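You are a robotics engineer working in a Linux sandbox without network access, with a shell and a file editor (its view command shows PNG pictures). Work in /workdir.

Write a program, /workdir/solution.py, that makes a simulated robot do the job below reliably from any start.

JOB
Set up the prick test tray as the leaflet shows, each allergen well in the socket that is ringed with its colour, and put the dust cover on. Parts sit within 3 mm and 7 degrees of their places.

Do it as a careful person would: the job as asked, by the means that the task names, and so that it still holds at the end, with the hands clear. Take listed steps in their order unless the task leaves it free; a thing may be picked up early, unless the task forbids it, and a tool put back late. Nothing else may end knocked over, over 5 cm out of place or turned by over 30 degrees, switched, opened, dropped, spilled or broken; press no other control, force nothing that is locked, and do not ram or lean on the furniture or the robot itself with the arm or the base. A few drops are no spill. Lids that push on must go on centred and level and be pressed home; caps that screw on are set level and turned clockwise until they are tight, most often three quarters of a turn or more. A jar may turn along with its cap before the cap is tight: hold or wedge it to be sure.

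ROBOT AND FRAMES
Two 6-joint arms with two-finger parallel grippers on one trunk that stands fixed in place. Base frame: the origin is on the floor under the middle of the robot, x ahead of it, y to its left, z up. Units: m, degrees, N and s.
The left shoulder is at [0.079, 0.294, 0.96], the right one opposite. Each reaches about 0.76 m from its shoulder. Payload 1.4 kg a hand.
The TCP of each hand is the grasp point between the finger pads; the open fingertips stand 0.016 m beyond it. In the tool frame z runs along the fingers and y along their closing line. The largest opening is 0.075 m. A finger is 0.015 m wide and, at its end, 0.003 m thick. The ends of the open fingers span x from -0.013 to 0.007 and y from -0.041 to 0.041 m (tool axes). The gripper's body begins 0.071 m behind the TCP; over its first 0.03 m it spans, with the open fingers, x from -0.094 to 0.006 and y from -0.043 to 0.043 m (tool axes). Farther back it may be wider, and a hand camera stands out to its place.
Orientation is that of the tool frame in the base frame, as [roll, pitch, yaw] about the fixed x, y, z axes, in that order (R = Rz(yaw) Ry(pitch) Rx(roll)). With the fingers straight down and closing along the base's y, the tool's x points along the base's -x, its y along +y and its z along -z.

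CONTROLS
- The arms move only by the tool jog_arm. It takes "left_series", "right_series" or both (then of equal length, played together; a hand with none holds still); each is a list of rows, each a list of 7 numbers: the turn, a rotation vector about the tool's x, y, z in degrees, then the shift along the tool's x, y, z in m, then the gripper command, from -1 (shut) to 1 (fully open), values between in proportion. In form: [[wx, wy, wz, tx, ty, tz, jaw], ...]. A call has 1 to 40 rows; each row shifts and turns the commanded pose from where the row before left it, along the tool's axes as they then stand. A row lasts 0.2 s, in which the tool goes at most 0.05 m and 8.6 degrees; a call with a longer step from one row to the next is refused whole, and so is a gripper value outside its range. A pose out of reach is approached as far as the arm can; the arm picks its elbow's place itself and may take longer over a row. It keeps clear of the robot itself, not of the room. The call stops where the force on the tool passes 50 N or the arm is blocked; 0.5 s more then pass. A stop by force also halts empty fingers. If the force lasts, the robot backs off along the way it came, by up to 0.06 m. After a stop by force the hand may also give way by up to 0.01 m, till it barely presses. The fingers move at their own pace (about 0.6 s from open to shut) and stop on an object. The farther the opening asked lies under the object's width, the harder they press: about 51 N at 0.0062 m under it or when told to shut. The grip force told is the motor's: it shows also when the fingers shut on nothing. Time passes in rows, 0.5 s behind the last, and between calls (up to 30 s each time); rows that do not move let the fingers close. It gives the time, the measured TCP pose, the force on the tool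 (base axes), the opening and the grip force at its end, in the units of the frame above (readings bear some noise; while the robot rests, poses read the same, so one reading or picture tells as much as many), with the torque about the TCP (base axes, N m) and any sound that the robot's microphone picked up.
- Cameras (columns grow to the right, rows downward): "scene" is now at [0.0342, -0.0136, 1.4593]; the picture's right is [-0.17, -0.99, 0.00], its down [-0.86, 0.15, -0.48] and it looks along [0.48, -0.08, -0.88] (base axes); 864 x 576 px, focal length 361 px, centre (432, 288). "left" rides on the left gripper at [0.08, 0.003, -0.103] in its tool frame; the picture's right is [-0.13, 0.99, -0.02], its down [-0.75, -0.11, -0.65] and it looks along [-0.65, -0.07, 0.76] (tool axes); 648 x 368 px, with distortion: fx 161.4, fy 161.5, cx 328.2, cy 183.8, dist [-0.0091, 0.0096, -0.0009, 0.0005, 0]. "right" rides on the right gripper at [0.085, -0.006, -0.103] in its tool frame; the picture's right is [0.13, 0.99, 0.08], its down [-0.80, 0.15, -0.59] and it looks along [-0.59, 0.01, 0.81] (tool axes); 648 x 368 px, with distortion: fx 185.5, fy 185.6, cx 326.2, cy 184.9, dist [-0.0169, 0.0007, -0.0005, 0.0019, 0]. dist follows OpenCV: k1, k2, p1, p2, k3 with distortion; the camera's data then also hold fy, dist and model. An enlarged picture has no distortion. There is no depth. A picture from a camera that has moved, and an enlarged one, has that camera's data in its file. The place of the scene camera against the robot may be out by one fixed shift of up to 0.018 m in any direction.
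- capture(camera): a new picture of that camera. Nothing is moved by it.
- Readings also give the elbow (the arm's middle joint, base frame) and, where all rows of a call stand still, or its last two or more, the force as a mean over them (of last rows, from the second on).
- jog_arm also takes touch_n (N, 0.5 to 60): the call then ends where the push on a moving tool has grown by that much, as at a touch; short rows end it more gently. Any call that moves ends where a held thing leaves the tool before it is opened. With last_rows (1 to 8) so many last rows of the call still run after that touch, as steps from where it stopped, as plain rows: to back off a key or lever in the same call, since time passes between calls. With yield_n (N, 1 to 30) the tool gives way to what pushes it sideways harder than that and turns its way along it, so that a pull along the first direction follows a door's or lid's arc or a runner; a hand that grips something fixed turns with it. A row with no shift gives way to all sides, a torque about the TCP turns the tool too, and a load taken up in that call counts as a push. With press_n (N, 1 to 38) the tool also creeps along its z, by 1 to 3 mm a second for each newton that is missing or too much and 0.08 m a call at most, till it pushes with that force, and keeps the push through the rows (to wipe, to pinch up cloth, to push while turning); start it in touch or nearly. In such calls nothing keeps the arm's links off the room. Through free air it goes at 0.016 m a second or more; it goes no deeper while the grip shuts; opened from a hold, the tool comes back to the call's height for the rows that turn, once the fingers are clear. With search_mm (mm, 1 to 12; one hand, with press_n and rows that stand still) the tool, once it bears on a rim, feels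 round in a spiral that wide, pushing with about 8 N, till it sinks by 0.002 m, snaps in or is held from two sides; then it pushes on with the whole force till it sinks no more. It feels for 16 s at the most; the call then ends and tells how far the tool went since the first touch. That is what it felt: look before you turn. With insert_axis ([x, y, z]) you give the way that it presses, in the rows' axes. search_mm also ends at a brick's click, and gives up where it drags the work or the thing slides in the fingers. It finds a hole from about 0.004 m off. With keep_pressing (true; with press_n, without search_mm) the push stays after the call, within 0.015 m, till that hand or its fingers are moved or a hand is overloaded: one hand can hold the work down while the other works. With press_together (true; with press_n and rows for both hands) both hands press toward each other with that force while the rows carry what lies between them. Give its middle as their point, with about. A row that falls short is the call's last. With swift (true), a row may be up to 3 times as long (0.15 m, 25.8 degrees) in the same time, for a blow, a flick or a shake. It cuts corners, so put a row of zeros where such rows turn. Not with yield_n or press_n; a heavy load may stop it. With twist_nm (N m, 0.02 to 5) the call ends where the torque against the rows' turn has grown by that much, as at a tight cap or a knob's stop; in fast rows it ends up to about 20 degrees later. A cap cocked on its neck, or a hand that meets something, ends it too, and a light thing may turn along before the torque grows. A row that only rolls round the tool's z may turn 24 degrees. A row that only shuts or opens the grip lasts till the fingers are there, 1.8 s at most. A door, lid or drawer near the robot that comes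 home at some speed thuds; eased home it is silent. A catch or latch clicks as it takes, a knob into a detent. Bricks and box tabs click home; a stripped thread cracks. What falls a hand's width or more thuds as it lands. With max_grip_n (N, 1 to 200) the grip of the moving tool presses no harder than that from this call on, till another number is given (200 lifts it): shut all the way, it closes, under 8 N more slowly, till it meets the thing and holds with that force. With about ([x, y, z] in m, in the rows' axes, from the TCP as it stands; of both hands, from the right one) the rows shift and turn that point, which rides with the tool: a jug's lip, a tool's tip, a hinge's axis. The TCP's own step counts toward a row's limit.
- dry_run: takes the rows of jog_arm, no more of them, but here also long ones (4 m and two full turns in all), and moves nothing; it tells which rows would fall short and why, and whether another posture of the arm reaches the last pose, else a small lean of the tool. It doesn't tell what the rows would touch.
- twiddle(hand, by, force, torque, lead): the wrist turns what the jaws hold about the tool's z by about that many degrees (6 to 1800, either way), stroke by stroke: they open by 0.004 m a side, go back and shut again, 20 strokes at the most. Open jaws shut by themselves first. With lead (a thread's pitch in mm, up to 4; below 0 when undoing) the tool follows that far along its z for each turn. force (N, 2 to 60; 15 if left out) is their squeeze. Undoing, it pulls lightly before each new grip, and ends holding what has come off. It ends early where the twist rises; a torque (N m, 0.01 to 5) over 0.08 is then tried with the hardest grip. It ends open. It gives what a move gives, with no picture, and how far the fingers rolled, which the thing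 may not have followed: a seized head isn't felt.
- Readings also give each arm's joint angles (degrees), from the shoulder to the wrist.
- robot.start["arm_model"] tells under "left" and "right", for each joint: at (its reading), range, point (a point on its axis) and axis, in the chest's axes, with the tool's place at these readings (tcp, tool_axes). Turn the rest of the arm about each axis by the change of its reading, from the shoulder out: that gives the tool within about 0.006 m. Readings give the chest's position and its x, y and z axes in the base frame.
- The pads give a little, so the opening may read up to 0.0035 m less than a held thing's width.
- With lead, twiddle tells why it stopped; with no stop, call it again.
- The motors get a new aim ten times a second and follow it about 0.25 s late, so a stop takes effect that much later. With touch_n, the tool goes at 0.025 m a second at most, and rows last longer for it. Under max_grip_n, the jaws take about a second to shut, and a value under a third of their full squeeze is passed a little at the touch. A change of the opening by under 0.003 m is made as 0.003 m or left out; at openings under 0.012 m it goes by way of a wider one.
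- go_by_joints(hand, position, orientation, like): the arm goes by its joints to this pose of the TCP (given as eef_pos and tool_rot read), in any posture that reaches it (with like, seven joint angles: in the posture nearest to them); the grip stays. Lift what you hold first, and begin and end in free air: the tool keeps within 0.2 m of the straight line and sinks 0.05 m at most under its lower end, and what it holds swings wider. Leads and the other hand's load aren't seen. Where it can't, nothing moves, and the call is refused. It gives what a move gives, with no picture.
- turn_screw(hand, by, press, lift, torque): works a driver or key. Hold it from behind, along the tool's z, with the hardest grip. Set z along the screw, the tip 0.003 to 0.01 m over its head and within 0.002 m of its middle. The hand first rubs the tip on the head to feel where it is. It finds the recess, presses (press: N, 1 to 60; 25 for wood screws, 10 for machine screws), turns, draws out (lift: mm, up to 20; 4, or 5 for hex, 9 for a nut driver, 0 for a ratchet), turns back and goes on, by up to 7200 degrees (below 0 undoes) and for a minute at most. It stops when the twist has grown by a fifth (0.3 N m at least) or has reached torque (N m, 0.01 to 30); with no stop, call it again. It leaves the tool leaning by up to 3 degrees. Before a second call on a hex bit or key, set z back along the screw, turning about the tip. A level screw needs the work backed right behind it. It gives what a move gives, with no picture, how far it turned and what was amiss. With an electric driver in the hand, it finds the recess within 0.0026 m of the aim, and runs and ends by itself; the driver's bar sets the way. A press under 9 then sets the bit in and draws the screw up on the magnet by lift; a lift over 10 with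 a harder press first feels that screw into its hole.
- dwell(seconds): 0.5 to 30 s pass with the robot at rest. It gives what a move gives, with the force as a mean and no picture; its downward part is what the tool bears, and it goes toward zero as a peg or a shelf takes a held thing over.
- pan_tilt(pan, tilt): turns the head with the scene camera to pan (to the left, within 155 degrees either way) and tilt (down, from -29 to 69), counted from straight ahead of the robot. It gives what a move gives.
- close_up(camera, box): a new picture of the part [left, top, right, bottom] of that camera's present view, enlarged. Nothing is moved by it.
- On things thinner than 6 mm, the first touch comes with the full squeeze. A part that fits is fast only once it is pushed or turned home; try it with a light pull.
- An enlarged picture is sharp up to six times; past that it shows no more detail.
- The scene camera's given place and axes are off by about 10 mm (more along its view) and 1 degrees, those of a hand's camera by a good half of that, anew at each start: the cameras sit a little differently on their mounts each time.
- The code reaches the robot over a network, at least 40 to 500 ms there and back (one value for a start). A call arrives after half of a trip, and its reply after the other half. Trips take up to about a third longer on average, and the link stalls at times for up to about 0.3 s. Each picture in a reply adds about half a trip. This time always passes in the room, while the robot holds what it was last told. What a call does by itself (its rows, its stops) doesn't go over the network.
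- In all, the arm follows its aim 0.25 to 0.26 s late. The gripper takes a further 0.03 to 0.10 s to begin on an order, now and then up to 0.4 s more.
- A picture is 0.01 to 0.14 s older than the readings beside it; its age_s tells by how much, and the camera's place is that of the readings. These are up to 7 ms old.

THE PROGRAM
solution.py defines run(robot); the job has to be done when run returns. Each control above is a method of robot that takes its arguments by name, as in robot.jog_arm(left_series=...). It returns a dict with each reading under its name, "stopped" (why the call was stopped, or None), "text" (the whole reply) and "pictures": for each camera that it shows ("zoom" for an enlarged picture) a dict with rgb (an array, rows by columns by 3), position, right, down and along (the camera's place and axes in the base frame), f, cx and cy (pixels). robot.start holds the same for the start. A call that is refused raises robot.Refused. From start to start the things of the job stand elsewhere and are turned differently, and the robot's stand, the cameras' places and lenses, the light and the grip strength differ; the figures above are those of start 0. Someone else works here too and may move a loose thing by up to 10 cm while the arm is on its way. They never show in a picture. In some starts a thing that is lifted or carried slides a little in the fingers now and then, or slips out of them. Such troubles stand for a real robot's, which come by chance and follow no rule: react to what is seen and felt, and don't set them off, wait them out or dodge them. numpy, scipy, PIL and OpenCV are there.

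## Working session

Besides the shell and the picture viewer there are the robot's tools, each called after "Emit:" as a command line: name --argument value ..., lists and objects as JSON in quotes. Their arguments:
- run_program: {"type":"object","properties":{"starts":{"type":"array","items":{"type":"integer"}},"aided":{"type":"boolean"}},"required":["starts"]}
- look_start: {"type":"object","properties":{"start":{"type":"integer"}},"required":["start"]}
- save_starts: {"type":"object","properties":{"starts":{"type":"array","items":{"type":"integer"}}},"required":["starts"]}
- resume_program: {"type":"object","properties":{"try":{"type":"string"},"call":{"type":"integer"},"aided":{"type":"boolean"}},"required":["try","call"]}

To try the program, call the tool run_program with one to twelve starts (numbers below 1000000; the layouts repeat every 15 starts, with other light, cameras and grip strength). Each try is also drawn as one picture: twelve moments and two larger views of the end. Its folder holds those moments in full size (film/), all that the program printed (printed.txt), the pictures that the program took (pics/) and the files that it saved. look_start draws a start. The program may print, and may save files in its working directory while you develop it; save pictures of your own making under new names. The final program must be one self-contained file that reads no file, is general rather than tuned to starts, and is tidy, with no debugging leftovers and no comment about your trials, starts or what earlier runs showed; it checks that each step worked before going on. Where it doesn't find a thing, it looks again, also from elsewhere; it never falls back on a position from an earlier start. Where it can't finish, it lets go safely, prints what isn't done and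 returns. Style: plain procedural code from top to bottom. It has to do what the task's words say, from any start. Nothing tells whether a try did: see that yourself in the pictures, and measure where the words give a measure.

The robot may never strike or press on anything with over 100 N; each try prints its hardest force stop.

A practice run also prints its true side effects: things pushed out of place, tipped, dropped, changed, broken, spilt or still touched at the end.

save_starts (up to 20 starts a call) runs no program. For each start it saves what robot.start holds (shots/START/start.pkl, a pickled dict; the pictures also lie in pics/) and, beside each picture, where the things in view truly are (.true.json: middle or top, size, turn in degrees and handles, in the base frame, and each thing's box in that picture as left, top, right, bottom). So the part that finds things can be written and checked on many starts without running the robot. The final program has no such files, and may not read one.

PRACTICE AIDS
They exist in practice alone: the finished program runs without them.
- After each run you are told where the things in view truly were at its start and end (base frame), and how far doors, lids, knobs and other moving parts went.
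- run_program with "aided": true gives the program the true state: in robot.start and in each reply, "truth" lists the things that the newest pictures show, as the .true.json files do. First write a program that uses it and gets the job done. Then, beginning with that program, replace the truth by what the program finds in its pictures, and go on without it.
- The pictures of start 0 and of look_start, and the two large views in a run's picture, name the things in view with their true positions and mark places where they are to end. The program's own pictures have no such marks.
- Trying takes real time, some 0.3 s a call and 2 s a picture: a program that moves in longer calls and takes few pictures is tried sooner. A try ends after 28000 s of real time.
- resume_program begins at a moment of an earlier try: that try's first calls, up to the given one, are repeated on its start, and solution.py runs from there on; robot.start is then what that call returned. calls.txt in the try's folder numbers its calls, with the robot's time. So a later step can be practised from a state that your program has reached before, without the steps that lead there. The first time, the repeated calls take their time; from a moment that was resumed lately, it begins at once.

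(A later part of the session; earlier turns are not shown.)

```bash
cd /workdir && cat src/40_kinematics.py src/42_room.py src/44_motion.py src/50_survey.py
```

```text
# ---------------------------------------------------------------- arm kinematics

SIDES = dict(left=1, right=-1)
SHOULDER = np.array([0.06, 0.3, 0.0])
# For each joint: its axis, and the link that follows it.
CHAIN = [(2, (0.02, 0, 0)), (1, (0, 0, 0.264)), (1, (-0.06, 0, 0.245)), (1, (0, 0, 0.074)),
         (0, (0, 0, 0)), (2, (0.044, 0, 0.1665))]
JOINT_RANGE = np.radians([(-100, 100), (-40, 110), (16, 160), (-88, 88), (-80, 80), (-118, 118)])


def tool_pose(yaw, lean, pos=(0, 0, 0)):
    """Fingers down, leaned forward about their closing line and then turned about the vertical."""
    return shift(*pos) @ spin(yaw) @ spin(180 - lean, (0, 1, 0))


def link_frames(arm, joints):
    """The pose at the end of each link, the tool's last; joints may hold many postures."""
    frames = [shift(*arm["base"])]
    for (axis, link), angle in zip(CHAIN, np.moveaxis(joints, -1, 0)):
        a, b = (axis + 1) % 3, (axis + 2) % 3
        step = np.tile(np.eye(4), np.shape(angle) + (1, 1))
        step[..., a, a] = step[..., b, b] = np.cos(angle)
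        step[..., b, a], step[..., a, b] = np.sin(angle), -np.sin(angle)
        frames.append(frames[-1] @ step @ shift(*link))
    return frames[1:]


def joints_for(arm, tool):
    """The elbow-up posture for each tool pose; out of reach, the elbow comes out straight."""
    rot = tool[..., :3, :3]
    wrist = tool[..., :3, 3] - rot @ CHAIN[5][1] - arm["base"]
    azimuth = np.arctan2(wrist[..., 1], wrist[..., 0])
    cos, sin = np.cos(azimuth)[..., None], np.sin(azimuth)[..., None]
    out, side = cos * rot[..., 0, :] + sin * rot[..., 1, :], cos * rot[..., 1, :] - sin * rot[..., 0, :]
    pitch = np.arctan2(out[..., 2], rot[..., 2, 2]) % (2 * np.pi)
    upper, (set_back, _, length), hand = CHAIN[1][1][2], CHAIN[2][1], CHAIN[3][1][2]
    fore = np.hypot(set_back, length)
    r = np.hypot(wrist[..., 0], wrist[..., 1]) - CHAIN[0][1][0] - hand * np.sin(pitch)
    z = wrist[..., 2] - hand * np.cos(pitch)
    bend = np.arccos(np.clip((r * r + z * z - upper ** 2 - fore ** 2) / (2 * upper * fore), -1, 1))
    shoulder = np.arctan2(r, z) - np.arctan2(fore * np.sin(bend), upper + fore * np.cos(bend))
    elbow = bend - np.arctan2(set_back, length)
    return np.stack([azimuth, shoulder, elbow, pitch - shoulder - elbow,
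                     -np.arcsin(np.clip(side[..., 2], -1, 1)), np.arctan2(side[..., 0], side[..., 1])], -1)


def joint_margin(joints):
    """Degrees left to the nearest end of a joint's range."""
    return np.degrees(np.minimum(joints - JOINT_RANGE[:, 0], JOINT_RANGE[:, 1] - joints).min(-1))


# ---------------------------------------------------------------- room for the hand

# Cross sections in the tool frame: z, x from and to, y from and to. A finger's y counts from its pad.
FINGER = np.array([(16, -3.5, 7, 0, 3), (-12, -28, 7, 0, 8), (-39, -55, 7, 0, 19), (-50, -94, 7, 0, 23),
                   (-62, -94, 7, 0, 25)])
PALM = np.array([(-62, -96, 7, -45, 45), (-88, -96, 7, -45, 45), (-100, -75, -13, -31, 31),
                 (-200, -75, -13, -31, 31)])
STAND = (-0.1, 0, 0.255, 0.5, 0, 0.92)
MAP_CORNER, MAP_CELL, MAP_SHAPE = np.array([-0.05, -0.75]), 1.5 * MM, (660, 1000)
MARGINS = np.array([0, 1.5, 3, 4.5, 7.5, 12, 18, 27]) * MM


def hand_pieces(arm, gap):
    """The hand as convex pieces, each given by its two end sections, in millimetres; the camera comes last."""
    finger = FINGER + np.array([0, 0, 0, 1, 1]) * gap / MM / 2
    x, y, z = apply(arm["eye"], (0, 0, -12 * MM)) / MM
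    camera = np.array([(z + dz, x - 13, x + 13, y - 12, y + 12) for dz in (13, -13)])
    return [ends for body in (finger, finger * (1, 1, 1, -1, -1), PALM, camera) for ends in zip(body, body[1:])]


def hand_solids(arm, gap, tool):
    """The pieces of the hand that can hide things from its camera."""
    corners = [[(x, y, s[0]) for s in ends for x in s[1:3] for y in s[3:]] for ends in hand_pieces(arm, gap)[:-1]]
    return [placed(planes_of(np.array(c) * MM), tool) for c in corners]


def hand_points(arm, gap):
    pts = []
    for a, b in hand_pieces(arm, gap):
        spacing = np.interp(a[0], (-100, -62, -12, 16), (22, 14, 11, 5))
        for z, x0, x1, y0, y1 in np.linspace(a, b, int((a[0] - b[0]) / spacing) + 2):
            xs, ys = (np.linspace(p, q, int(abs(q - p) / spacing) + 2) for p, q in ((x0, x1), (y0, y1)))
            pts += [(x, y, z) for x in xs for y in (y0, y1)] + [(x, y, z) for x in (x0, x1) for y in ys]
    return np.unique(np.round(pts, 2), axis=0) * MM


def surface_points(part):
    return np.vstack([part["edges"][::3, :3], *part["corners"]])


def map_cells(pts):
    return np.clip(((pts[..., :2] - MAP_CORNER) / MAP_CELL + 0.5).astype(np.int32), 0, np.array(MAP_SHAPE) - 1)


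def height_map(cell, parts, blanket=0.0):
    """For each margin, how high a point must be to keep it from bench, leaflet, stand and the given parts.

    blanket: the height to be kept free over the whole bench, for things not yet known."""
    mat = cell["mat"]
    grid = np.dstack(np.indices(MAP_SHAPE)) * MAP_CELL + MAP_CORNER - mat["pose"][:2, 3]
    back, left = np.moveaxis(grid @ mat["pose"][:2, :2] / mat["mm"], -1, 0)
    leaflet = np.clip(1.8 * (back - np.where(left < 270, 180, 250)) * mat["mm"], 0, 0.35)
    height = (mat["pose"][2, 3] - MAT_THICKNESS + np.maximum(leaflet, blanket)).astype(np.float32)
    blocks = [apply(part["pose"], corners) for part in [mat, *parts] for corners in part["corners"]]
    for corners in blocks + [block_corners(*STAND)]:
        hull = cv2.convexHull(np.ascontiguousarray(map_cells(corners)[:, ::-1], np.int32))
        height = np.maximum(height, cv2.fillConvexPoly(np.zeros_like(height), hull, corners[:, 2].max()))
    layers = [height]
    for growth in np.diff(MARGINS):
        width = 2 * round(growth / MAP_CELL) + 1
        layers.append(cv2.dilate(layers[-1], cv2.getStructuringElement(cv2.MORPH_ELLIPSE, (width, width))) + growth)
    return np.dstack(layers).astype(np.float32)


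def swept(poses, pts):
    """The points as they lie at each of the poses."""
    return pts @ np.swapaxes(poses[..., :3, :3], -1, -2) + poses[..., None, :3, 3]


def lacking_height(heights, pts):
    """For each set of points and each margin, how far the set would have to rise to keep that margin."""
    cells = map_cells(pts)
    return (heights[cells[..., 0], cells[..., 1]] - pts[..., 2:].astype(np.float32)).max(-2)


def clearance(heights, pts):
    """How many of the margins each set of points keeps; none where it touches something."""
    return (lacking_height(heights, pts) < 0).sum(-1)


# ---------------------------------------------------------------- moving an arm

FULL_GAP = 0.075
# Expected size of each error of an arm: joint zeros, sag per N m, play, the camera's turn and shift.
ERROR_SIZES = np.r_[np.radians([0.7, 1, 1, 4, 3, 3]), np.radians([0, 0.1, 0.15, 0.7, 0.7, 0.7]),
                    np.radians([0.2] * 6), np.radians([0.6] * 3), [3 * MM] * 3]
PLAY_TRAVEL = np.radians(0.2)


def make_arm(start, side):
    arm = dict(side=side, base=SHOULDER * (1, SIDES[side], 1) + start["chest position"], jaw=1.0, held=None,
               errors=np.zeros(len(ERROR_SIZES)), trail=np.zeros(6), lag=np.zeros(6), parked=False, balance=1.0)
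    take_readings(arm, start)
    mount = inv(arm["read"]) @ camera_pose(start["pictures"][side])
    return dict(arm, aim=arm["read"], mount=mount, eye=mount)


def take_readings(arm, reply):
    side = arm["side"]
    rot = Rotation.from_euler("xyz", reply[side + "_tool_rot"], degrees=True).as_matrix()
    arm["read"], arm["gap"] = pose(rot, reply[side + "_eef_pos"]), reply[side + "_finger_gap"]
    arm["joints"] = joints_for(arm, arm["read"])
    arm["trail"] = np.clip(arm["trail"], arm["joints"] - PLAY_TRAVEL, arm["joints"] + PLAY_TRAVEL)
    arm["play"] = (arm["trail"] - arm["joints"]) / PLAY_TRAVEL


def gravity_loads(arm, joints):
    """Roughly the torque with which the arm's own weight turns each joint."""
    frames = link_frames(arm, joints)
    ends = [t[..., :3, 3] for t in frames]
    weights = [(12, (ends[0] + ends[1]) / 2), (8, (ends[1] + ends[2]) / 2), (4.5, ends[3]), (3.5, ends[4]),
               (6, ends[5] + frames[5][..., :3, :3] @ (-0.035, 0, -0.1))]
    loads = np.zeros_like(joints)
    for k in range(1, 6):
        torque = sum(np.cross(middle - ends[k - 1], -weight * UP) for weight, middle in weights[k - 1:])
        loads[..., k] = (torque * frames[k][..., :3, CHAIN[k][0]]).sum(-1)
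    return loads


def camera_at(arm, joints, loads, play, errors):
    """Where the hand's camera truly is when the motors read these joint angles."""
    bent = joints + errors[:6] + errors[6:12] * loads + errors[12:18] * play
    return link_frames(arm, bent)[-1] @ nudged(arm["mount"], errors[18:])


def true_tool(arm, joints=None):
    """Where the fingers truly are at these readings, or now."""
    joints = arm["joints"] if joints is None else joints
    return camera_at(arm, joints, gravity_loads(arm, joints), arm["play"], arm["errors"]) @ inv(arm["eye"])


def reading_for(arm, tool, rounds=3):
    """The pose that the motors read when the fingers truly have this one."""
    read = tool
    for _ in range(rounds):
        joints = joints_for(arm, read)
        read = tool @ np.linalg.inv(true_tool(arm, joints)) @ link_frames(arm, joints)[-1]
    return read


def drive(cell, arm, aims, step=0.035, **options):
    """Leads the commanded pose through the aims. Gives the reason for a stop, or None."""
    rows, poses = [], []
    for aim in aims:
        last = poses[-1] if poses else arm["aim"]
        way = offset(last, aim)
        count = int(max(np.linalg.norm(way[3:]) / step, np.degrees(np.linalg.norm(way[:3])) / 7.5)) + 1
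        line = [nudged(last, way * k / count) for k in range(count + 1)]
        moves = [inv(a) @ b for a, b in zip(line, line[1:])]
        rows += [[float(v) for v in (*np.degrees(turn_vec(m)), *m[:3, 3], arm["jaw"])] for m in moves]
        poses += line[1:]
    arm["parked"] = False
    for first in range(0, len(rows), 40):
        reply = cell["robot"].jog_arm(**{arm["side"] + "_series": rows[first:first + 40]}, **options)
        take_readings(arm, reply)
        arm["aim"] = arm["read"] if reply["stopped"] else poses[first:first + 40][-1]
        if reply["stopped"]:
            return reply["stopped"]
    return None


def set_gap(cell, arm, gap, **options):
    arm["jaw"] = float(np.clip(2 * gap / FULL_GAP - 1, -1, 1))
    return drive(cell, arm, [arm["aim"]] * 2, **options)


def carried_points(arm):
    pts = hand_points(arm, arm["gap"])
    return np.vstack([pts, apply(arm["hold"], surface_points(arm["held"]))]) if arm["held"] else pts


def travel(cell, arm, goal, heights):
    """Takes the hand straight up, over everything on the way, and to rest above the goal."""
    end = joints_for(arm, reading_for(arm, goal))
    count = int(np.abs(np.degrees(end - arm["joints"]) / (1, 1.5, 2, 3, 3, 3)).max()) + 2
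    joints = np.linspace(arm["joints"], end, count)
    tools, reads = true_tool(arm, joints), link_frames(arm, joints)[-1]
    lacking = lacking_height(heights, swept(tools, carried_points(arm)))
    level = reads[:, 2, 3] + np.clip(np.minimum(lacking[:, -2], lacking[:, -4] + 0.05), 0, 0.2)
    reads[:, 2, 3] = np.minimum(np.maximum.accumulate(level), np.maximum.accumulate(level[::-1])[::-1])
    return drive(cell, arm, [reads[0], *reads[::3], reads[-1]])


def park(cell, arm):
    """Puts the hand out of the other arm's way and out of the scene camera's view."""
    place = tool_pose(0, 0, (0.27, 0.42 * SIDES[arm["side"]], 1.0))
    if not arm["parked"]:
        if "mat" in cell:
            travel(cell, arm, place, height_map(cell, [], 0.11))
        take_readings(arm, cell["robot"].go_by_joints(hand=arm["side"], position=place[:3, 3].tolist(),
                                                      orientation=[180, 0, 180]))
        arm.update(aim=place, parked=True)


# ---------------------------------------------------------------- finding things with the scene camera

WORK_AREA = np.array([(0.13, -0.55), (0.78, 0.6)])
BENCH_GUESS = 0.77
LYING, END_OVER_END = spin(90, (0, 1, 0)), spin(180, (1, 0, 0))
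# The ways in which a thing can rest: its tilt, its height over the floor, the turn after which it looks alike.
RESTS = dict(well=[(np.eye(4), 19, 1), (LYING, 10, 180)], plate=[(np.eye(4), 17.9, 180)],
             applicator=[(np.eye(4), 26, 180), (spin(90, (1, 0, 0)), 4.8, 360)],
             cover=[(np.eye(4), 0, 180)])
# How to search for it: yaw step, tile and grain in millimetres, finds to examine, slack of their fit.
SEARCH = dict(well=(15, 80, 0.9, 70, [0.2, 0.2, 10, 5, 5, 0.2]), applicator=(12, 160, 1.2, 12, [3, 3, 10, 5, 5, 0.5]),
              plate=(3, 300, 2.2, 3, [3, 3, 5, 10, 10, 5]), cover=(4, 110, 2.5, 4, [0.1, 0.1, 5, 10, 10, 0.1]))


def enlarged(cell, camera, eye, pts):
    """A close-up of the points, from a camera that is believed to have the pose eye."""
    lens = cell["lenses"][camera]
    size = np.array(lens["rgb"].shape[1::-1])
    local = apply(inv(eye), pts)
    flat = local[:, :2] / np.maximum(local[:, 2:], 0.02)
    flat *= 1 + lens.get("dist", [0])[0] * np.minimum((flat * flat).sum(1, keepdims=True), 3)
    uv = np.clip(flat * lens["f"] + (lens["cx"], lens["cy"]), 0, size)
    half = size / 2 * np.clip((np.ptp(uv, axis=0) / size).max(), 1 / 6, 1)
    middle = np.clip((uv.min(0) + uv.max(0)) / 2, half, size - half)
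    box = [int(v) for v in np.round(np.r_[middle - half, middle + half])]
    return cell["robot"].close_up(camera=camera, box=box)["pictures"]["zoom"]


def from_above(views, area, height, grain):
    """The views of one camera joined into the picture that it would take looking straight down."""
    place = views[0]["eye"][:3, 3]
    size = tuple(int(v) for v in (area[1] - area[0])[::-1] / grain)
    out = dict(eye=pose([(0, -1, 0), (-1, 0, 0), (0, 0, -1)], place), f=(place[2] - height) / grain,
               centre=(area[1] - place[:2])[::-1] / grain)
    square = np.c_[area.mean(0) + spokes(4)[:, :2] * 0.1, np.full(4, height)]
    total = np.full((*size[::-1], 4), 1e-3, np.float32)
    for view in views:
        warp = cv2.getPerspectiveTransform(*(project(v, square).astype(np.float32) for v in (view, out)))
        fade = np.outer(*(np.bartlett(n) for n in view["rgb"].shape[:2])).astype(np.float32)[..., None] ** 2 * 1e4
        total += cv2.warpPerspective(np.dstack([view["rgb"] * fade, fade]), warp, size)
    return dict(out, rgb=total[..., :3] / total[..., 3:])


def ring_points(radius, count=12):
    return np.array([spokes(count) * radius + (x, y, 0) for x, y in SOCKETS])


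def spot_tray(view):
    """Looks for two rows of five coloured rings on a grey block. Gives a score, the size and the pose."""
    grain = 2 * MM
    flat = from_above([view], WORK_AREA, BENCH_GUESS, grain)
    tint = chroma(flat["rgb"])
    vivid = np.minimum(np.linalg.norm(tint - cv2.GaussianBlur(tint, (0, 0), 15 * MM / grain), axis=2), 0.5)
    grid = np.dstack(np.meshgrid(*[np.arange(56, -57, -1) * grain / MM] * 2, indexing="ij"))
    found = []
    for yaw, size in itertools.product(range(-45, 46, 3), np.arange(0.84, 1.1, 0.04)):
        x, y = np.moveaxis(np.abs(grid @ spin(yaw)[:2, :2]) / size, -1, 0)
        block = (x < 46) & (y < 90)
        ring = np.exp(-((np.hypot(x - 20, (y + 18) % 36 - 18) - 13.5) / 2.5) ** 2)
        pattern = ((ring - ring[block].mean()) * block / ring[block].sum()).astype(np.float32)
        _, score, _, corner = cv2.minMaxLoc(cv2.matchTemplate(vivid, pattern, cv2.TM_CCORR))
        found.append((score, size, shift(*on_level(flat, np.add(corner, 56), BENCH_GUESS)) @ spin(yaw)))
    return max(found, key=lambda item: item[0])


def white_balance(view, tray, place):
    """The gains that make the top of the tray a neutral light grey."""
    spots = np.array([(x, y, 0) for x in (-42, 0, 42) for y in (-54, -18, 18, 54)]) * tray["mm"]
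    return 190 / np.maximum(np.median(sample(view["rgb"], project(view, apply(place, spots))), axis=0), 20)


def colour_distance(rgb, reference):
    """How unlike two colours are; shade counts less than hue."""
    a, b = chroma(rgb), chroma(reference)
    vivid = np.minimum(np.linalg.norm(a, axis=-1), np.linalg.norm(b, axis=-1))
    shade = np.log((np.mean(rgb, axis=-1) + 15) / (np.mean(reference, axis=-1) + 15))
    return np.hypot(np.linalg.norm(a - b, axis=-1) / (1 + vivid), 0.35 * shade)


def ring_colours(view, tray):
    """The name of each socket's colour."""
    seen = np.median(sample(view["rgb"], project(view, apply(tray["pose"], ring_points(14.2) * tray["mm"]))), axis=1)
    unlike = colour_distance(seen[:, None], 1.3 * np.array(list(WELL_COLOURS.values()))[None])
    return [list(WELL_COLOURS)[k] for k in linear_sum_assignment(unlike)[1]]


def floor_under(cell, point):
    """The height of the mat or of the bench at this place."""
    mat = cell["mat"]
    on_mat = (np.abs(apply(inv(mat["pose"]), point)[:2]) < np.array(BLOCKS["mat"][0][2:4]) * mat["mm"]).all()
    return mat["pose"][2, 3] - (0 if on_mat else MAT_THICKNESS)


def at_height(view, place, height):
    """The pose moved along its line of sight to this height."""
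    return pose(place[:3, :3], on_level(view, project(view, place[:3, 3]), height))


def scan(view, part, turns, height, area, blockers, tile, grain, count):
    """The likeliest distinct places of the part in an area of the picture from above, a few poses for each."""
    xs, ys = (np.linspace(low, high, 2 * int((high - low) / tile) + 3)[1::2] for low, high in area.T)
    guesses = [shift(x, y, height) @ t for x in xs for y in ys for t in turns]
    groups = []
    for place in slide(view, part, guesses, [], 0.55 * tile, grain, 3)[:40 * count]:
        near = [group for group in groups if np.linalg.norm((group[0] - place)[:2, 3]) < 17 * MM]
        if near:
            near[0].append(place)
        elif len(groups) < count and not hidden(view["eye"][:3, 3], place[None, :3, 3] + 12 * MM * UP, blockers, 0)[0]:
            groups.append([place])
    return [group[:3] for group in groups]


def well_colour(view, part, place, blockers):
    """The colour of a well's wall beside its label, and how evenly the wall shows it."""
    wall = np.vstack([spokes(16) * 9.5 + UP * z for z in (-14, -10, 9, 12, 15, 17.5)]) * part["mm"]
    eye = apply(inv(place), view["eye"][:3, 3])
    facing = (unit(wall * (1, 1, 0)) @ unit(eye * (1, 1, 0)) > 0.5) | (wall[:, 2] > 17 * part["mm"]) & (eye[2] > 0)
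    pts = apply(place, wall[facing])
    pts = pts[~hidden(view["eye"][:3, 3], pts, blockers, 0)]
    if len(pts) < 6:
        return np.array(GREY, float), 0.0
    seen = sample(view["rgb"], project(view, pts))
    colour = np.median(seen, axis=0)
    return colour, float((colour_distance(seen, colour) < 0.22).mean())


def candidates(cell, view, kind, area, blockers):
    """Where in the area something of this shape rests: pose, score and colour of each find, best first."""
    part = make_part(kind, cell["scale"], None)
    yaw_step, tile, grain, count, slack = SEARCH[kind]
    turns = [spin(yaw) @ tilt for tilt, _, span in RESTS[kind] for yaw in np.arange(0, span, yaw_step)]
    found = []
    for group in scan(view, part, turns, cell["mat"]["pose"][2, 3] + RESTS[kind][0][1] * MM, area, blockers,
                      tile * MM, grain * MM, count):
        fits = []
        if kind == "well":
            group += [pose(pos=group[0][:3, 3])] + [place @ END_OVER_END for place in group if tilt_of(place) > 45]
        for place in group:
            height = floor_under(cell, place[:3, 3]) + RESTS[kind][int(tilt_of(place) > 45)][1] * part["mm"]
            fits.append(judged(view, part, at_height(view, place, height), blockers, slack, 2.5 * grain * MM))
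        found.append(max(fits, key=lambda fit: fit[1]))
    return sorted(found, key=lambda fit: -fit[1])


def judged(view, part, place, blockers, slack, reach=2.5 * MM):
    place, score = refine([view], part, place, blockers, slack, reach=reach)
    colour, even = well_colour(view, part, place, blockers) if part["kind"] == "well" else (None, 1)
    return place, score * (0.5 + even / 2), colour


def likeness(part, fit):
    """How well a find passes for this very part."""
    _, score, colour = fit
    return score if colour is None else score + 0.1 - colour_distance(colour, WELL_COLOURS[part["colour"]])


def known_parts(cell, *without):
    return [p for p in [cell["tray"], cell["rack"], *cell["parts"]]
            if p["pose"] is not None and all(p is not other for other in without)]


def area_round(pts, border):
    return np.array([pts[:, :2].min(0) - border, pts[:, :2].max(0) + border])


def overview(cell, area):
    """Parks the arms and joins close-ups of the area into one picture from above."""
    for arm in cell["arms"].values():
        park(cell, arm)
    height, counts = cell["mat"]["pose"][2, 3], np.ceil((area[1] - area[0]) / (0.32, 0.31)).astype(int)
    half = (area[1] - area[0]) / counts / 2
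    tiles = [block_corners(*area[0] + half * (2 * np.array(k) + 1), *half, height, height + 0.04)
             for k in np.ndindex(*counts)]
    views = [make_view(enlarged(cell, "scene", cell["eye"], tile), cell["eye"], cell["balance"]) for tile in tiles]
    return from_above(views, area + [(0, -0.02), (0.04, 0.02)], height, 0.6 * MM)


def scene_blockers(cell, *without):
    """What can hide a part from the scene camera: the other parts, the robot's stand and the leaflet."""
    leaflet = apply(cell["mat"]["pose"], block_corners(420, -215, 205, 485, -10, 55) * cell["mat"]["mm"])
    return solids_of(known_parts(cell, *without), opaque=True) + [planes_of(block_corners(*STAND)), planes_of(leaflet)]


def survey(cell, border=0.08):
    """Checks that each part is where it was last seen, and searches on and round the mat for those that are not."""
    area = area_round(corners_of(cell["mat"]), border)
    view = overview(cell, area)
    for fixture in (cell["mat"], cell["rack"]):
        place, score = locate([view], fixture, [fixture["pose"]], scene_blockers(cell, fixture), 0.008,
                              [0.01, 0.01, 1, 5, 5, 0.01])
        fixture["pose"] = place if score > 0.5 else fixture["pose"]
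    lost = [p for p in cell["parts"] if p["pose"] is None or not p["seated"]
            and likeness(p, judged(view, p, p["pose"], scene_blockers(cell, p), SEARCH[p["kind"]][-1])) < 0.6]
    for part in lost:
        part["pose"] = None
    for kind in ("plate", "cover", "applicator", "well"):
        wanted = [p for p in lost if p["kind"] == kind]
        if wanted:
            taken = [p["pose"] for p in known_parts(cell) if p["kind"] == kind] + cell["false_finds"]
            finds = [f for f in candidates(cell, view, kind, area, scene_blockers(cell))
                     if all(np.linalg.norm((f[0] - t)[:3, 3]) > 10 * MM for t in taken)]
            worth = np.array([[likeness(part, find) for find in finds] for part in wanted])
            for i, k in zip(*linear_sum_assignment(-worth)):
                wanted[i]["pose"] = finds[k][0] if worth[i, k] > 0.3 else None
                wanted[i]["worth"] = (worth[i, k], np.delete(worth[i], linear_sum_assignment(-worth)[1]).max(initial=0), k)
```

```bash
cd /workdir && cat src/60_calibrate.py src/70_plan.py dev/exp4.py dev/lib.py dev/t6.py dev/t7.py dev/t8.py
```

```text
# ---------------------------------------------------------------- measuring the arms' errors

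FINGERTIP = np.array([6.4, 38.9, 15.5]) * MM


def hand_view(cell, arm, pts, border):
    """A close-up from the hand's camera of the points and a border round them."""
    eye = true_tool(arm) @ arm["eye"]
    around = np.vstack([pts + way * border for way in spokes(8) @ eye[:3, :3].T])
    return make_view(enlarged(cell, arm["side"], eye, around), eye, arm["balance"])


def corners_of(part, place=None):
    return apply(part["pose"] if place is None else place, np.vstack(part["corners"]))


def viewpoints(cell, arm, heights, count):
    """Tool poses high over the mat, as unlike as can be, from which the hand's camera sees the whole tray."""
    tray, mat, rng = cell["tray"], cell["mat"], np.random.default_rng(0)
    draws = rng.uniform((-130, -20, -0.2, -0.28, 0.13), (130, 45, 0.14, 0.28, 0.2), (5000, 5))
    tools = np.array([mat["pose"] @ tool_pose(yaw, lean, pos) for yaw, lean, *pos in draws])
    tools = tools[joint_margin(joints_for(arm, tools)) > 14]
    seen = swept(np.linalg.inv(tools @ arm["eye"]), corners_of(tray))
    flat = seen[..., :2] / np.maximum(seen[..., 2:], 0.01)
    away = (tools @ arm["eye"])[:, :3, 3] - tray["pose"][:3, 3]
    good = (np.abs(flat) < (1.3, 0.8)).all((1, 2)) & (unit(away)[:, 2] > 0.6)
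    good &= ((flat[..., 1] < -0.05) | (np.abs(flat[..., 0]) > 0.5 + flat[..., 1])).mean(1) > 0.85
    good[good] = clearance(heights, swept(tools[good], hand_points(arm, FULL_GAP))) == len(MARGINS)
    tools, joints = tools[good], joints_for(arm, tools[good]) * (2, 1.5, 1, 1, 1.5, 0.7)
    chosen = [np.argmin(np.linalg.norm(flat[good].mean(1) - (0, -0.4), axis=1) + np.linalg.norm(away[good], axis=1))]
    while len(chosen) < count:
        chosen.append(np.argmax(np.linalg.norm(joints[:, None] - joints[chosen], axis=2).min(1)))
    tour = [chosen.pop(0)]
    while chosen:
        tour.append(chosen.pop(np.argmin(np.linalg.norm(joints[chosen] - joints[tour[-1]], axis=1))))
    return tools[tour]


def sight_tray(cell, arm, rough):
    """The tray's pose as the hand's camera sees it, or None. With rough, it may be far from where it is expected."""
    tray = cell["tray"]
    view = hand_view(cell, arm, corners_of(tray), 0.05 if rough else 0.02)
    way = unit(tray["pose"][:3, 3] - view["eye"][:3, 3])
    steps = range(-3, 4) if rough else range(-1, 2)
    guesses = [shift(*way * depth * 0.011) @ tray["pose"] @ spin(yaw * 2.5) for depth in steps for yaw in steps]
    blockers = hand_solids(arm, arm["gap"], true_tool(arm))
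    place, score = locate([view], tray, guesses, blockers, 0.07 if rough else 0.03, [8, 8, 8, 30, 30, 30],
                          tries=4, grain=2 * MM)
    place, score = refine([view], tray, place, blockers, [8, 8, 8, 30, 30, 30])
    if score < 0.5:
        return None
    if rough:
        arm["balance"] = arm["balance"] * white_balance(view, tray, place)
    seen = inv(view["eye"]) @ place
    return dict(joints=arm["joints"], loads=gravity_loads(arm, arm["joints"]), play=arm["play"],
                seen=pose(seen[:3, :3], seen[:3, 3] / tray["mm"]))


def fit_errors(cell, sightings):
    """Finds the arms' errors, the tray's place and the kit's size that make all sightings agree."""
    tray = cell["tray"]
    data = [(cell["arms"][side], *(np.array([s[key] for s in seen]) for key in ("joints", "loads", "play", "seen")))
            for side, seen in sightings.items() if seen]

    def misfit(x):
        out = [x[5:], (x[:5] - cell["first_guess"]) / (0.015, 0.015, 0.015, 1.0, 0.025)]
        for (arm, joints, loads, play, seen), errors in zip(data, x[5:].reshape(len(data), -1) * ERROR_SIZES):
            seen = seen.copy()
            seen[:, :3, 3] *= x[4] * MM
            miss = inv(shift(*x[:3]) @ spin(x[3])) @ camera_at(arm, joints, loads, play, errors) @ seen
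            out += [miss[:, :3, 3].ravel() / MM, np.degrees(turn_vec(miss)).ravel() / 0.25]
        return np.concatenate(out)

    x = np.concatenate([cell["first_guess"]] + [np.zeros(len(ERROR_SIZES))] * len(data))
    x = least_squares(misfit, x, x_scale="jac").x
    for (arm, *_), errors in zip(data, x[5:].reshape(len(data), -1) * ERROR_SIZES):
        arm["errors"] = errors
    set_tray(cell, x[4], shift(*x[:3]) @ spin(x[3]), tray["colour"])


def set_tray(cell, scale, place, colours):
    cell["scale"], cell["tray"] = scale, make_part("tray", scale, place, colours)
    cell["mat"] = make_part("mat", scale, place @ shift(*np.array([-60, -15, -22.3]) * scale * MM))
    cell["rack"] = make_part("rack", scale, place @ shift(*np.array([-60, -155, 3.7]) * scale * MM))


def find_tray(cell):
    robot = cell["robot"]
    for pan, tilt in ((0, 60), (20, 55), (-20, 55)):
        robot.pan_tilt(pan=pan, tilt=tilt)
        pic = robot.capture(camera="scene")["pictures"]["scene"]
        eye = camera_pose(pic)
        _, scale, place = spot_tray(make_view(pic, eye))
        tray = make_part("tray", scale, place)
        pic = enlarged(cell, "scene", eye, corners_of(tray))
        place, score = locate([make_view(pic, eye)], tray, [place @ spin(a) for a in (0, -2, 2)], [], 0.04,
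                              [1, 1, 3, 20, 20, 30], grain=1.5 * MM)
        if score > 0.5:
            tray["pose"], cell["balance"] = place, white_balance(make_view(pic, eye), tray, place)
            colours = ring_colours(make_view(pic, eye, cell["balance"]), tray)
            ratio = (eye[2, 3] - BENCH_GUESS) / (eye[2, 3] - place[2, 3])
            middle, yaw = eye[:3, 3] + (place[:3, 3] - eye[:3, 3]) * ratio, heading(place[:, 0])
            set_tray(cell, scale * ratio, shift(*middle) @ spin(yaw), colours)
            cell.update(eye=eye, first_guess=np.r_[middle, yaw, scale * ratio])
            return
    raise RuntimeError("the tray was not found")


def fingertip_shift(arm, pics):
    """How far the open fingertips lie from where the camera's data put them; None if the pictures don't tell.

    The pictures have different backgrounds, so what is dark in all of them is finger."""
    view = make_view(pics[0], arm["mount"])
    light = cv2.GaussianBlur(np.max([p["rgb"].max(2) / np.percentile(p["rgb"], 85) for p in pics], axis=0), (0, 0), 1)
    tips, ways = FINGERTIP * [(1, 1, 1), (1, -1, 1)], []
    for tip in tips:
        ahead = unit(np.cross(tip - arm["mount"][:3, 3], (0, -1, 0)))
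        along, across = np.meshgrid(np.arange(12, -20, -0.1), np.arange(-14, 14, 0.1), indexing="ij")
        pts = tip + (along[..., None] * ahead + across[..., None] * (0, 1, 0)) * MM
        patch = sample(light, project(view, pts))
        dark = (patch < np.percentile(patch, (4, 60)).mean()).astype(np.uint8)
        _, labels, stats, _ = cv2.connectedComponentsWithStats(cv2.morphologyEx(dark, cv2.MORPH_OPEN, np.ones((7, 7))))
        if len(stats) < 2:
            return None
        finger = labels == 1 + np.argmax(stats[1:, cv2.CC_STAT_AREA])
        end = finger & (along > along[finger].max() - 1.5)
        if along[end].max() > 11 or np.ptp(across[end]) > 6:
            return None
        ways.append(unit(pts[end].mean(0) - arm["mount"][:3, 3]))
    ranges = np.linalg.lstsq(np.c_[ways[0], -ways[1]], tips[0] - tips[1], rcond=None)[0]
    return arm["mount"][:3, 3] + ranges @ ways / 2 - tips.mean(0)


def place_scene_camera(cell, pic):
    """Corrects the scene camera's pose by the tray, whose place the arms have measured."""
    tray, view = cell["tray"], make_view(pic, cell["eye"], cell["balance"])
    eye, (*middle, yaw, scale) = view["eye"][:3, 3], cell["first_guess"]
    guess = shift(*eye + (middle - eye) * cell["scale"] / scale) @ spin(yaw)
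    place, _ = refine([view], tray, guess, [], [3, 3, 3, 20, 20, 20], reach=4 * MM)
    cell["eye"] = tray["pose"] @ inv(place) @ view["eye"]


# ---------------------------------------------------------------- choosing arm, grasp and way

SOCKET_DEPTH = 16
PAD, PAD_END = np.array([0.5, 0, 7]) * MM, np.array([1.5, 0, 11.5]) * MM
# What it costs to come no nearer to anything than each of the MARGINS; the first entry is for a collision.
TIP_COSTS = np.array([np.inf, 7, 3, 1.5, 0.7, 0.2, 0, 0, 0])
HAND_COSTS = np.array([np.inf, np.inf, 14, 8, 4, 2, 0.7, 0.2, 0])
STOPOVER_COST = 5
TAKE_OPENING, PUT_OPENING = 14 * MM, 8 * MM


def grasps_of(part):
    """The ways to hold a part: the tool's pose in the part's frame, the width gripped, and a cost."""
    leans, steep = range(-30, 51, 10), [-120, -110, -100, -90, -80, -70, -60, -52, 60, 70, 80, 90, 100, 110, 120]
    ways = dict(
        well=[((0, 0, 12), spin(0), leans, PAD, 20, 0), ((0, 0, 10), spin(0), steep, PAD_END, 20, 1)]
        + [((0, 0, 0), spin(side, (1, 0, 0)), [0], PAD_END, 38, 2) for side in (90, -90)],
        plate=[((0, y, 13.5), spin(yaw), leans, PAD, 5.6, 0) for y in (96, -96) for yaw in (0, 180)],
        applicator=[((0, 0, 19.5), spin(yaw), leans, PAD, 4.8, 0) for yaw in (0, 180)]
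        + [((0, 0, 19.5), spin(yaw), leans, PAD, 23.4, 3) for yaw in (90, -90)]
        + [((0, 0, 3), spin(yaw), steep, PAD_END, 53.4, 5) for yaw in (90, -90)],
        cover=[((0, 0, 78.5), spin(yaw), leans, PAD, 9.6, 0) for yaw in (90, -90)]
        + [((0, 0, 78.5), spin(yaw), leans, PAD, 43.2, 3) for yaw in (0, 180)])[part["kind"]]
    return [dict(tool=shift(*np.multiply(middle, part["mm"])) @ facing @ tool_pose(0, lean) @ shift(*-pad),
                 width=width * part["mm"], cost=cost + min(abs(lean - 10), 40) ** 2 / 1200)
            for middle, facing, angles, pad, width, cost in ways for lean in angles]


def alike(part, place):
    """All the poses in which the part looks as it does at this one."""
    if part["kind"] != "well":
        return [place, place @ spin(180)]
    axis = place[:3, 2]
    level = unit(np.cross(UP, axis) if abs(axis[2]) < 0.7 else np.cross(axis, (1, 0, 0)))
    return [pose(np.c_[np.cross(level, axis), level, axis], place[:3, 3]) @ spin(a) for a in range(0, 360, 12)]


def seat_of(cell, part):
    """Where the leaflet wants the part."""
    rank = [p is part for p in cell["parts"] if p["kind"] == part["kind"]].index(True)
    spot = dict(well=(*SOCKETS[rank], 19 - SOCKET_DEPTH), plate=(0, 0, 13.3),
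                applicator=(0, SOCKETS[rank][1], 38 - SOCKET_DEPTH), cover=(0, 0, -8.8))[part["kind"]]
    return cell["tray"]["pose"] @ shift(*np.multiply(spot, part["mm"]))


def tool_costs(cell, arm, tools, gap, heights):
    """How awkward each tool pose is for the joints and for the room round the hand; infinite if impossible."""
    costs = np.full(len(tools), np.inf)
    reads = reading_for(arm, tools, 1)
    margin = np.minimum(*(joint_margin(joints_for(arm, shift(0, 0, z) @ reads)) for z in (0, 0.045)))
    able = (margin > 3) & (tools[:, 2, 2] < -0.45)
    if able.any():
        pts = hand_points(arm, gap)
        tips, rest = (swept(tools[able], pts[(pts[:, 2] > -5 * MM) == which]) for which in (True, False))
        beyond = (apply(inv(cell["mat"]["pose"]), rest[:, ::7]) / cell["mat"]["mm"])[..., 1]
        off_mat = np.maximum(np.abs(beyond).max(1) - BLOCKS["mat"][0][3] - 20, 0)
        costs[able] = (TIP_COSTS[clearance(heights, tips)] + HAND_COSTS[clearance(heights, rest)]
                       + (np.maximum(28 - margin[able], 0) / 10) ** 2 + (off_mat / 45) ** 2)
    return costs


def cheapest(cell, grasps, places, opening, heights, extra=0):
    """For each arm and grasp, the lowest cost over the part's poses, and which pose has it."""
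    costs = np.zeros((len(cell["arms"]), len(grasps), len(places)))
    for (k, arm), width in itertools.product(enumerate(cell["arms"].values()), {g["width"] for g in grasps}):
        chosen = [i for i, g in enumerate(grasps) if g["width"] == width]
        tools = np.concatenate([np.array(places) @ grasps[i]["tool"] for i in chosen])
        costs[k, chosen] = tool_costs(cell, arm, tools, width + opening, heights).reshape(len(chosen), -1) + extra
    return costs.min(2), np.array(places)[costs.argmin(2)]


def stopovers(cell, part, heights):
    """Free places where the part can be put down to be taken anew."""
    mm, mat, kind = part["mm"], cell["mat"]["pose"], part["kind"]
    if kind == "applicator":
        slots = [cell["rack"]["pose"] @ shift(x * mm, 0, 0) @ spin(90) for x in (-72, -36, 0, 36, 72)]
        others = [p["pose"] for p in known_parts(cell, part) if p["kind"] == kind]
        places = [t for t in slots if all(np.linalg.norm((t - other)[:3, 3]) > 0.02 for other in others)]
    else:
        places = []
    tilt, height, _ = RESTS[kind][-1]
    turns = [shift(0, 0, (6 if kind == "plate" else height) * mm) @ spin(yaw) @ tilt for yaw in range(0, 360, 45)]
    turns += [shift(0, 0, 19 * mm)] * (kind == "well")
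    grid = [mat @ shift(x * mm, y * mm, 0) for x in range(-135, 136, 15) for y in range(-270, 271, 15)]
    for t in turns:
        spots = np.array(grid) @ t
        pts = swept(spots, np.vstack(part["corners"]) if kind == "well" else surface_points(part))
        on_mat = (np.abs(apply(inv(mat), pts))[..., :2] < np.multiply(BLOCKS["mat"][0][2:4], mm)).all((1, 2))
        pts[..., 2] = mat[2, 3] + MARGINS[-1] + MM
        spots = spots[on_mat & (clearance(heights, pts) == len(MARGINS))]
        if len(spots):
            nearest = {np.argmin(np.linalg.norm(spots[:, :2, 3] - wish, axis=1))
                       for wish in ((0.3, 0.2), (0.42, 0.18), (0.3, 0), (0.3, -0.2))}
            places += [spots[k] for k in nearest]
    return places


def settling(part, place):
    """Poses from which the part, let go, comes to rest at this one, with a cost for each."""
    if part["kind"] != "well" or tilt_of(place) > 45:
        return alike(part, place), 0
    tips = (0, 7, -7, 13, -13)
    rims = [shift(*np.array([8 * np.sign(tip), 0, -19]) * part["mm"]) for tip in tips]
    poses = [t @ rim @ spin(tip, (0, 1, 0)) @ inv(rim) for tip, rim in zip(tips, rims) for t in alike(part, place)]
    return poses, np.repeat(np.square(tips) / 45, len(poses) // len(tips))


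def plan_move(cell, part):
    """The first move on the cheapest way to the part's seat, which may lead over stopovers; None if there is none."""
    heights, grasps = height_map(cell, known_parts(cell, part)), grasps_of(part)
    grip_costs = np.array([g["cost"] for g in grasps])
    take, sources = cheapest(cell, grasps, alike(part, part["pose"]), TAKE_OPENING, heights)
    rests = [seat_of(cell, part)]
    puts = [cheapest(cell, grasps, alike(part, rests[0]), PUT_OPENING, heights)]
    onward = np.zeros(1)
    if (take + grip_costs + puts[0][0]).min() > take.min() + puts[0][0].min() + STOPOVER_COST:
        rests += stopovers(cell, part, heights)
        puts += [cheapest(cell, grasps, poses, PUT_OPENING, heights, extra)
                 for poses, extra in (settling(part, rest) for rest in rests[1:])]
        takes = [cheapest(cell, grasps, alike(part, rest), TAKE_OPENING, heights)[0] for rest in rests[1:]]
        onward = np.r_[0, np.full(len(takes), np.inf)]
        for _ in range(3):
            best = np.min([put + rest for (put, _), rest in zip(puts, onward)], axis=0) + grip_costs
            onward[1:] = [(again + best).min() + STOPOVER_COST for again in takes]
    total = np.array([take + grip_costs + put + rest for (put, _), rest in zip(puts, onward)])
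    stop, side, grasp = np.unravel_index(np.argmin(total), total.shape)
    if np.isinf(total.min()):
        return None
    return dict(arm=list(cell["arms"].values())[side], grasp=grasps[grasp], source=sources[side, grasp],
                target=puts[stop][1][side, grasp], rest=rests[stop], final=stop == 0, heights=heights, cost=total.min())

import pickle
_refine=refine
def refine(*a,**k):
    r=_refine(*a,**k);refine.last=r;return r
def run(robot):
    cell=dict(robot=robot,lenses=robot.start['pictures'],arms={s:make_arm(robot.start,s) for s in SIDES})
    for arm in cell['arms'].values(): park(cell,arm)
    find_tray(cell)
    L=dict(first=dict(cell,robot=None),tiles=[],fingers={s:[] for s in SIDES})
    print(cell['tray']['colour']==list(WELL_COLOURS),cell['first_guess'])
    L['tray']=enlarged(cell,'scene',cell['eye'],corners_of(cell['tray']))
    L['leaflet']=enlarged(cell,'scene',cell['eye'],apply(cell['tray']['pose'],block_corners(.16,0.02,.06,.22,-.03,.3)))
    for x in(-.13,.13):
        for y in(-.28,0,.28): L['tiles'].append(enlarged(cell,'scene',cell['eye'],apply(cell['mat']['pose'],block_corners(x,y,.14,.16,0,0))))
    sightings={s:[] for s in SIDES}
    for side,arm in cell['arms'].items():
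        set_gap(cell,arm,0)
        heights=height_map(cell,[],.105)
        for i,tool in enumerate(viewpoints(cell,arm,heights,20)):
            st=travel(cell,arm,tool,heights)
            if st: print(st)
            s=sight_tray(cell,arm,len(sightings[side])<3)
            print(round(refine.last[1],2),end=' ')
            if s:
                s['score']=refine.last[1];sightings[side].append(s);fit_errors(cell,sightings)
            if i%6==0:
                for g in(.075,.02,0) if i==0 else(.075,):
                    set_gap(cell,arm,g)
                    L['fingers'][side].append((arm['gap'],enlarged(cell,side,arm['mount'],block_corners(.007,0,.012,.052,0,.016))))
                set_gap(cell,arm,0)
        park(cell,arm)
    print(cell['tray']['pose'][:3,3],cell['scale'])
    pickle.dump(dict(L,cell=dict(cell,robot=None),sightings=sightings),open('log.pkl','wb'))
import glob,json,pickle,sys,time
exec(compile(''.join(open(f).read() for f in sorted(glob.glob('/workdir/src/*.py'))),'/tmp/all.py','exec'))
open('/tmp/all.py','w').write(''.join(open(f).read() for f in sorted(glob.glob('/workdir/src/*.py'))))
sys.path.insert(0,'/workdir/dev')
from sheet import sheet
np.set_printoptions(precision=2,suppress=True,linewidth=200)
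def loadpic(f):
    p=json.load(open(f+'.json'));p['rgb']=cv2.imread(f+'.png')[...,::-1].copy();return p
def overlay(view,parts,z=1,blockers=None,flip=False):
    im=cv2.resize(np.clip(view['rgb'][...,::-1],0,255).astype(np.uint8),None,fx=z,fy=z,interpolation=cv2.INTER_CUBIC)
    for p in parts:
        b=solids_of([o for o in parts if o is not p],True) if blockers is None else blockers
        for u in outline(view,p,p['pose'],b)[1]:
            cv2.circle(im,tuple(np.round(((u+.5)*z-.5)*16).astype(int)),14,(255,0,255),-1,cv2.LINE_AA,4)
    return im[::-1,::-1].copy() if flip else im
import lib
from lib import *
D=pickle.load(open('../cal/tiles.pkl','rb'));R={};ims=[]
oc=lib.candidates
def cand(*a):
    t=time.time();r=oc(*a);TT[a[2]]=round(time.time()-t,1);cand.r=r;return r
lib.candidates=cand
for n,(c,tiles) in D.items():
    if len(sys.argv)>1 and str(n) not in sys.argv[1:]: continue
    def ov(c,area):
        ov.v=from_above([make_view(p,c['eye'],c['balance']) for p in tiles],area+[(0,-.02),(.04,.02)],c['mat']['pose'][2,3],.6*MM);return ov.v
    lib.overview=ov;s=c['scale'];TT={};m0=c['mat']['pose'].copy()
    set_tray(c,s,c['tray']['pose'],c['tray']['colour']);c.update(false_finds=[],parts=[make_part('well',s,None,k) for k in c['tray']['colour']]+[make_part(k,s,None) for k in['plate']+['applicator']*5+['cover']])
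    survey(c);W=np.array([p['worth'] for p in c['parts']]);rel=lambda p:np.r_[(inv(c['tray']['pose'])@p['pose'])[:3,3]/s*1000,heading((inv(c['tray']['pose'])@p['pose'])[:,0])].round(1) if p['pose'] is not None else None
    print(n,W[:,0],W[[4,5,11],1])
    im=overlay(ov.v,known_parts(c)+[c['mat']])
    for f in cand.r[:16]: cv2.circle(im,tuple(project(ov.v,f[0][:3,3]).astype(int)),34,(0,0,255),2)
    ims.append(im);R[n]=c
if len(sys.argv)==1: pickle.dump(R,open('../cal/cells.pkl','wb'))
sheet([ims[0],ims[-1]],'/tmp/a.png',2,950)
from lib import *
R=pickle.load(open('../cal/cells.pkl','rb'))
def tp(T):
    y=T[:3,1];psi=heading(y)-90;f=spin(psi)[:3,0];return '%d/%d'%(wrapped(psi),round(np.degrees(np.arctan2(T[:3,2]@f,-T[2,2]))))+('r%d'%np.degrees(np.arcsin(y[2])) if abs(y[2])>.1 else '')
for n,c in R.items():
    if len(sys.argv)>1 and str(n) not in sys.argv[1:]: continue
    t=time.time();out=[]
    for p in c['parts']:
        for k in range(4):
            m=plan_move(c,p)
            nm=(p['colour'] or p['kind'])[:4]
            if m is None: out.append(nm+' NONE');break
            if m['cost']>5 or k or p['kind'] in('plate','cover'): out.append('%s %s %.0f %s>%s%s w%d'%(nm,m['arm']['side'][0],m['cost'],tp(m['source']@m['grasp']['tool']),tp(m['target']@m['grasp']['tool']),'' if m['final'] else '[t%d]'%round(tilt_of(m['target'])),m['grasp']['width']*1000))
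            p['pose']=m['rest']
            if m['final']: break
        p['pose']=seat_of(c,p)
    print(n,round(time.time()-t),' | '.join(out))
from lib import *
D=pickle.load(open('../cal/tiles.pkl','rb'));R=pickle.load(open('../cal/cells.pkl','rb'));ims=[];out={}
for n,(c,tiles) in D.items():
    c=R[n];area=area_round(corners_of(c['mat']),.08)
    v=from_above([make_view(p,c['eye'],c['balance']) for p in tiles],area+[(0,-.02),(.04,.02)],c['mat']['pose'][2,3],.6*MM)
    X,Y=np.meshgrid(np.arange(170,260,.5),np.arange(-150,180,5),indexing='ij')
    g=np.log(sample(v['rgb'],project(v,apply(c['mat']['pose'],np.dstack([X,Y,X*0-8.4])*c['mat']['mm']))).sum(2))
    d=np.abs(np.median(g[2:]-g[:-2],1));pk=[i for i in range(1,len(d)-1) if d[i]>.025 and d[i]>=d[i-1] and d[i]>d[i+1]]
    print(n,[(float(X[i+1,0]),round(float(d[i]),2)) for i in pk][:5],c['parts'][5]['pose'][:3,3])
    if n in(0,1,5,9,10):
        W=c['parts'][:10];F=candidates(c,v,'well',area,scene_blockers(c,*W));out[n]=(c,v,F)
        for w,k in((W[5],5),(W[4],3),(W[1 if n==1 else 3],2)):
          for f in sorted(F,key=lambda f:-likeness(w,f))[:k]:
            u=project(v,f[0][:3,3]).astype(int)-50;vv=dict(v,rgb=cv2.getRectSubPix(v['rgb'],(101,101),tuple(map(float,u+50))),centre=v['centre']-u)
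            im=overlay(vv,[make_part('well',c['scale'],f[0])],2);cv2.putText(im,'%.2f %.2f'%(likeness(w,f),f[1]),(2,14),0,.5,(0,255,255));ims.append(im)
sheet(ims,'/tmp/a.png',10,180);pickle.dump(out,open('/tmp/t8.pkl','wb'))
```

View /workdir/start0/pics/000_scene.png

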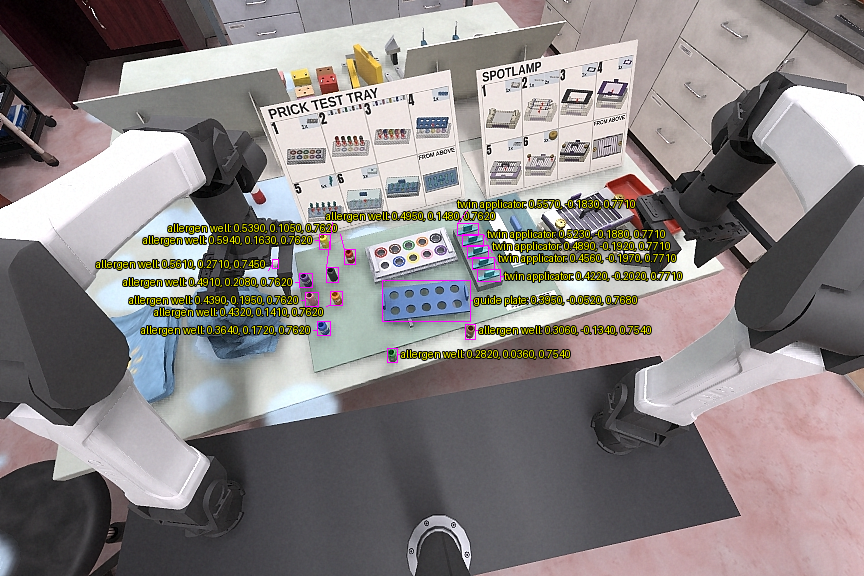

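```bash
cd /workdir && ls runs survey/0 shots cal; cat dev/sheet.py; cat start0/pics/000_scene.true.json 2>/dev/null | head -50; ls start0/pics; ls shots/15 shots/15/pics; head -c 1500 shots/15/pics/*scene*.true.json
```

```text
cal:
0
1
10
11
13
4
5
6
8
9
cells.pkl
tiles.pkl

runs:
002_start1
003_start0
005_start0
006_start1
006_start10
006_start11
006_start12
006_start2
006_start3
006_start4
006_start5
006_start6
006_start7
006_start8
006_start9
007_start0
007_start13
007_start14
008_start0
009_start0
009_start4
010_start0
011_start0
012_start1
012_start10
012_start11
012_start13
012_start4
012_start5
012_start6
012_start8
012_start9

shots:
0
1
10
11
12
13
14
15
16
17
19
2
20
21
25
26
3
30
31
35
4
5
50
6
7
8
9

survey/0:
000_left.json
000_left.png
000_right.json
000_right.png
000_scene.json
000_scene.png
004_scene.json
004_scene.png
005_zoom.json
005_zoom.png
006_zoom.json
006_zoom.png
007_zoom.json
007_zoom.png
008_zoom.json
008_zoom.png
009_zoom.json
009_zoom.png
import sys,cv2,numpy as np
def sheet(files,out,cols,w):
    ims=[]
    for f in files:
        im=cv2.imread(f) if isinstance(f,str) else f
        ims.append(cv2.resize(im,(w,int(im.shape[0]*w/im.shape[1])),interpolation=cv2.INTER_AREA))
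    h=max(i.shape[0] for i in ims)
    ims=[np.pad(i,((0,h-i.shape[0]),(0,0),(0,0))) for i in ims]
    while len(ims)%cols: ims.append(np.zeros_like(ims[0]))
    cv2.imwrite(out,np.vstack([np.hstack(ims[i:i+cols]) for i in range(0,len(ims),cols)]))
if __name__=='__main__':
    sheet(sys.argv[4:],sys.argv[1],int(sys.argv[2]),int(sys.argv[3]))
000_left.json
000_left.png
000_right.json
000_right.png
000_scene.json
000_scene.png
shots/15:
pics
start.pkl

shots/15/pics:
000_left.json
000_left.png
000_left.true.json
000_right.json
000_right.png
000_right.true.json
000_scene.json
000_scene.png
000_scene.true.json
{"time_s": 0.0, "things": [{"name": "allergen well", "centre": [0.539, 0.105, 0.762], "size": [0.019, 0.019, 0.036], "yaw": -69.0, "tilt": 0, "foot_top_z": [0.744, 0.78], "box": [350, 252, 360, 265]}, {"name": "allergen well", "centre": [0.306, -0.134, 0.754], "size": [0.019, 0.019, 0.036], "yaw": -170.0, "tilt": 0, "foot_top_z": [0.736, 0.772], "box": [459, 328, 469, 342]}, {"name": "allergen well", "centre": [0.282, 0.036, 0.754], "size": [0.019, 0.019, 0.036], "yaw": -37.0, "tilt": 0, "foot_top_z": [0.736, 0.772], "box": [384, 347, 394, 360]}, {"name": "allergen well", "centre": [0.432, 0.141, 0.762], "size": [0.019, 0.019, 0.036], "yaw": -104.0, "tilt": 0, "foot_top_z": [0.744, 0.78], "box": [334, 290, 345, 304]}, {"name": "allergen well", "centre": [0.495, 0.148, 0.762], "size": [0.019, 0.019, 0.036], "yaw": 77.0, "tilt": 0, "foot_top_z": [0.744, 0.78], "box": [332, 268, 343, 282]}, {"name": "allergen well", "centre": [0.573, 0.273, 0.745], "size": [0.019, 0.019, 0.036], "yaw": -174.0, "tilt": 91, "foot_top_z": [0.733, 0.758]}, {"name": "allergen well", "centre": [0.364, 0.172, 0.762], "size": [0.019, 0.019, 0.036], "yaw": -63.0, "tilt": 0, "foot_top_z": [0.744, 0.78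], "box": [319, 318, 332, 332]}, {"name": "allergen well", "centre": [0.594, 0.163, 0.762], "size": [0.019, 0.019, 0.036], "yaw": -143.0, "tilt": 0, "foot_top_z": [0.744, 0.78], "box": [331, 237, 337, 250]}, {"name": "allergen well", "centre": [0.439, 0.195, 0.762], "size": [0.019, 0.019, 0.036], "yaw": 36.0,
```

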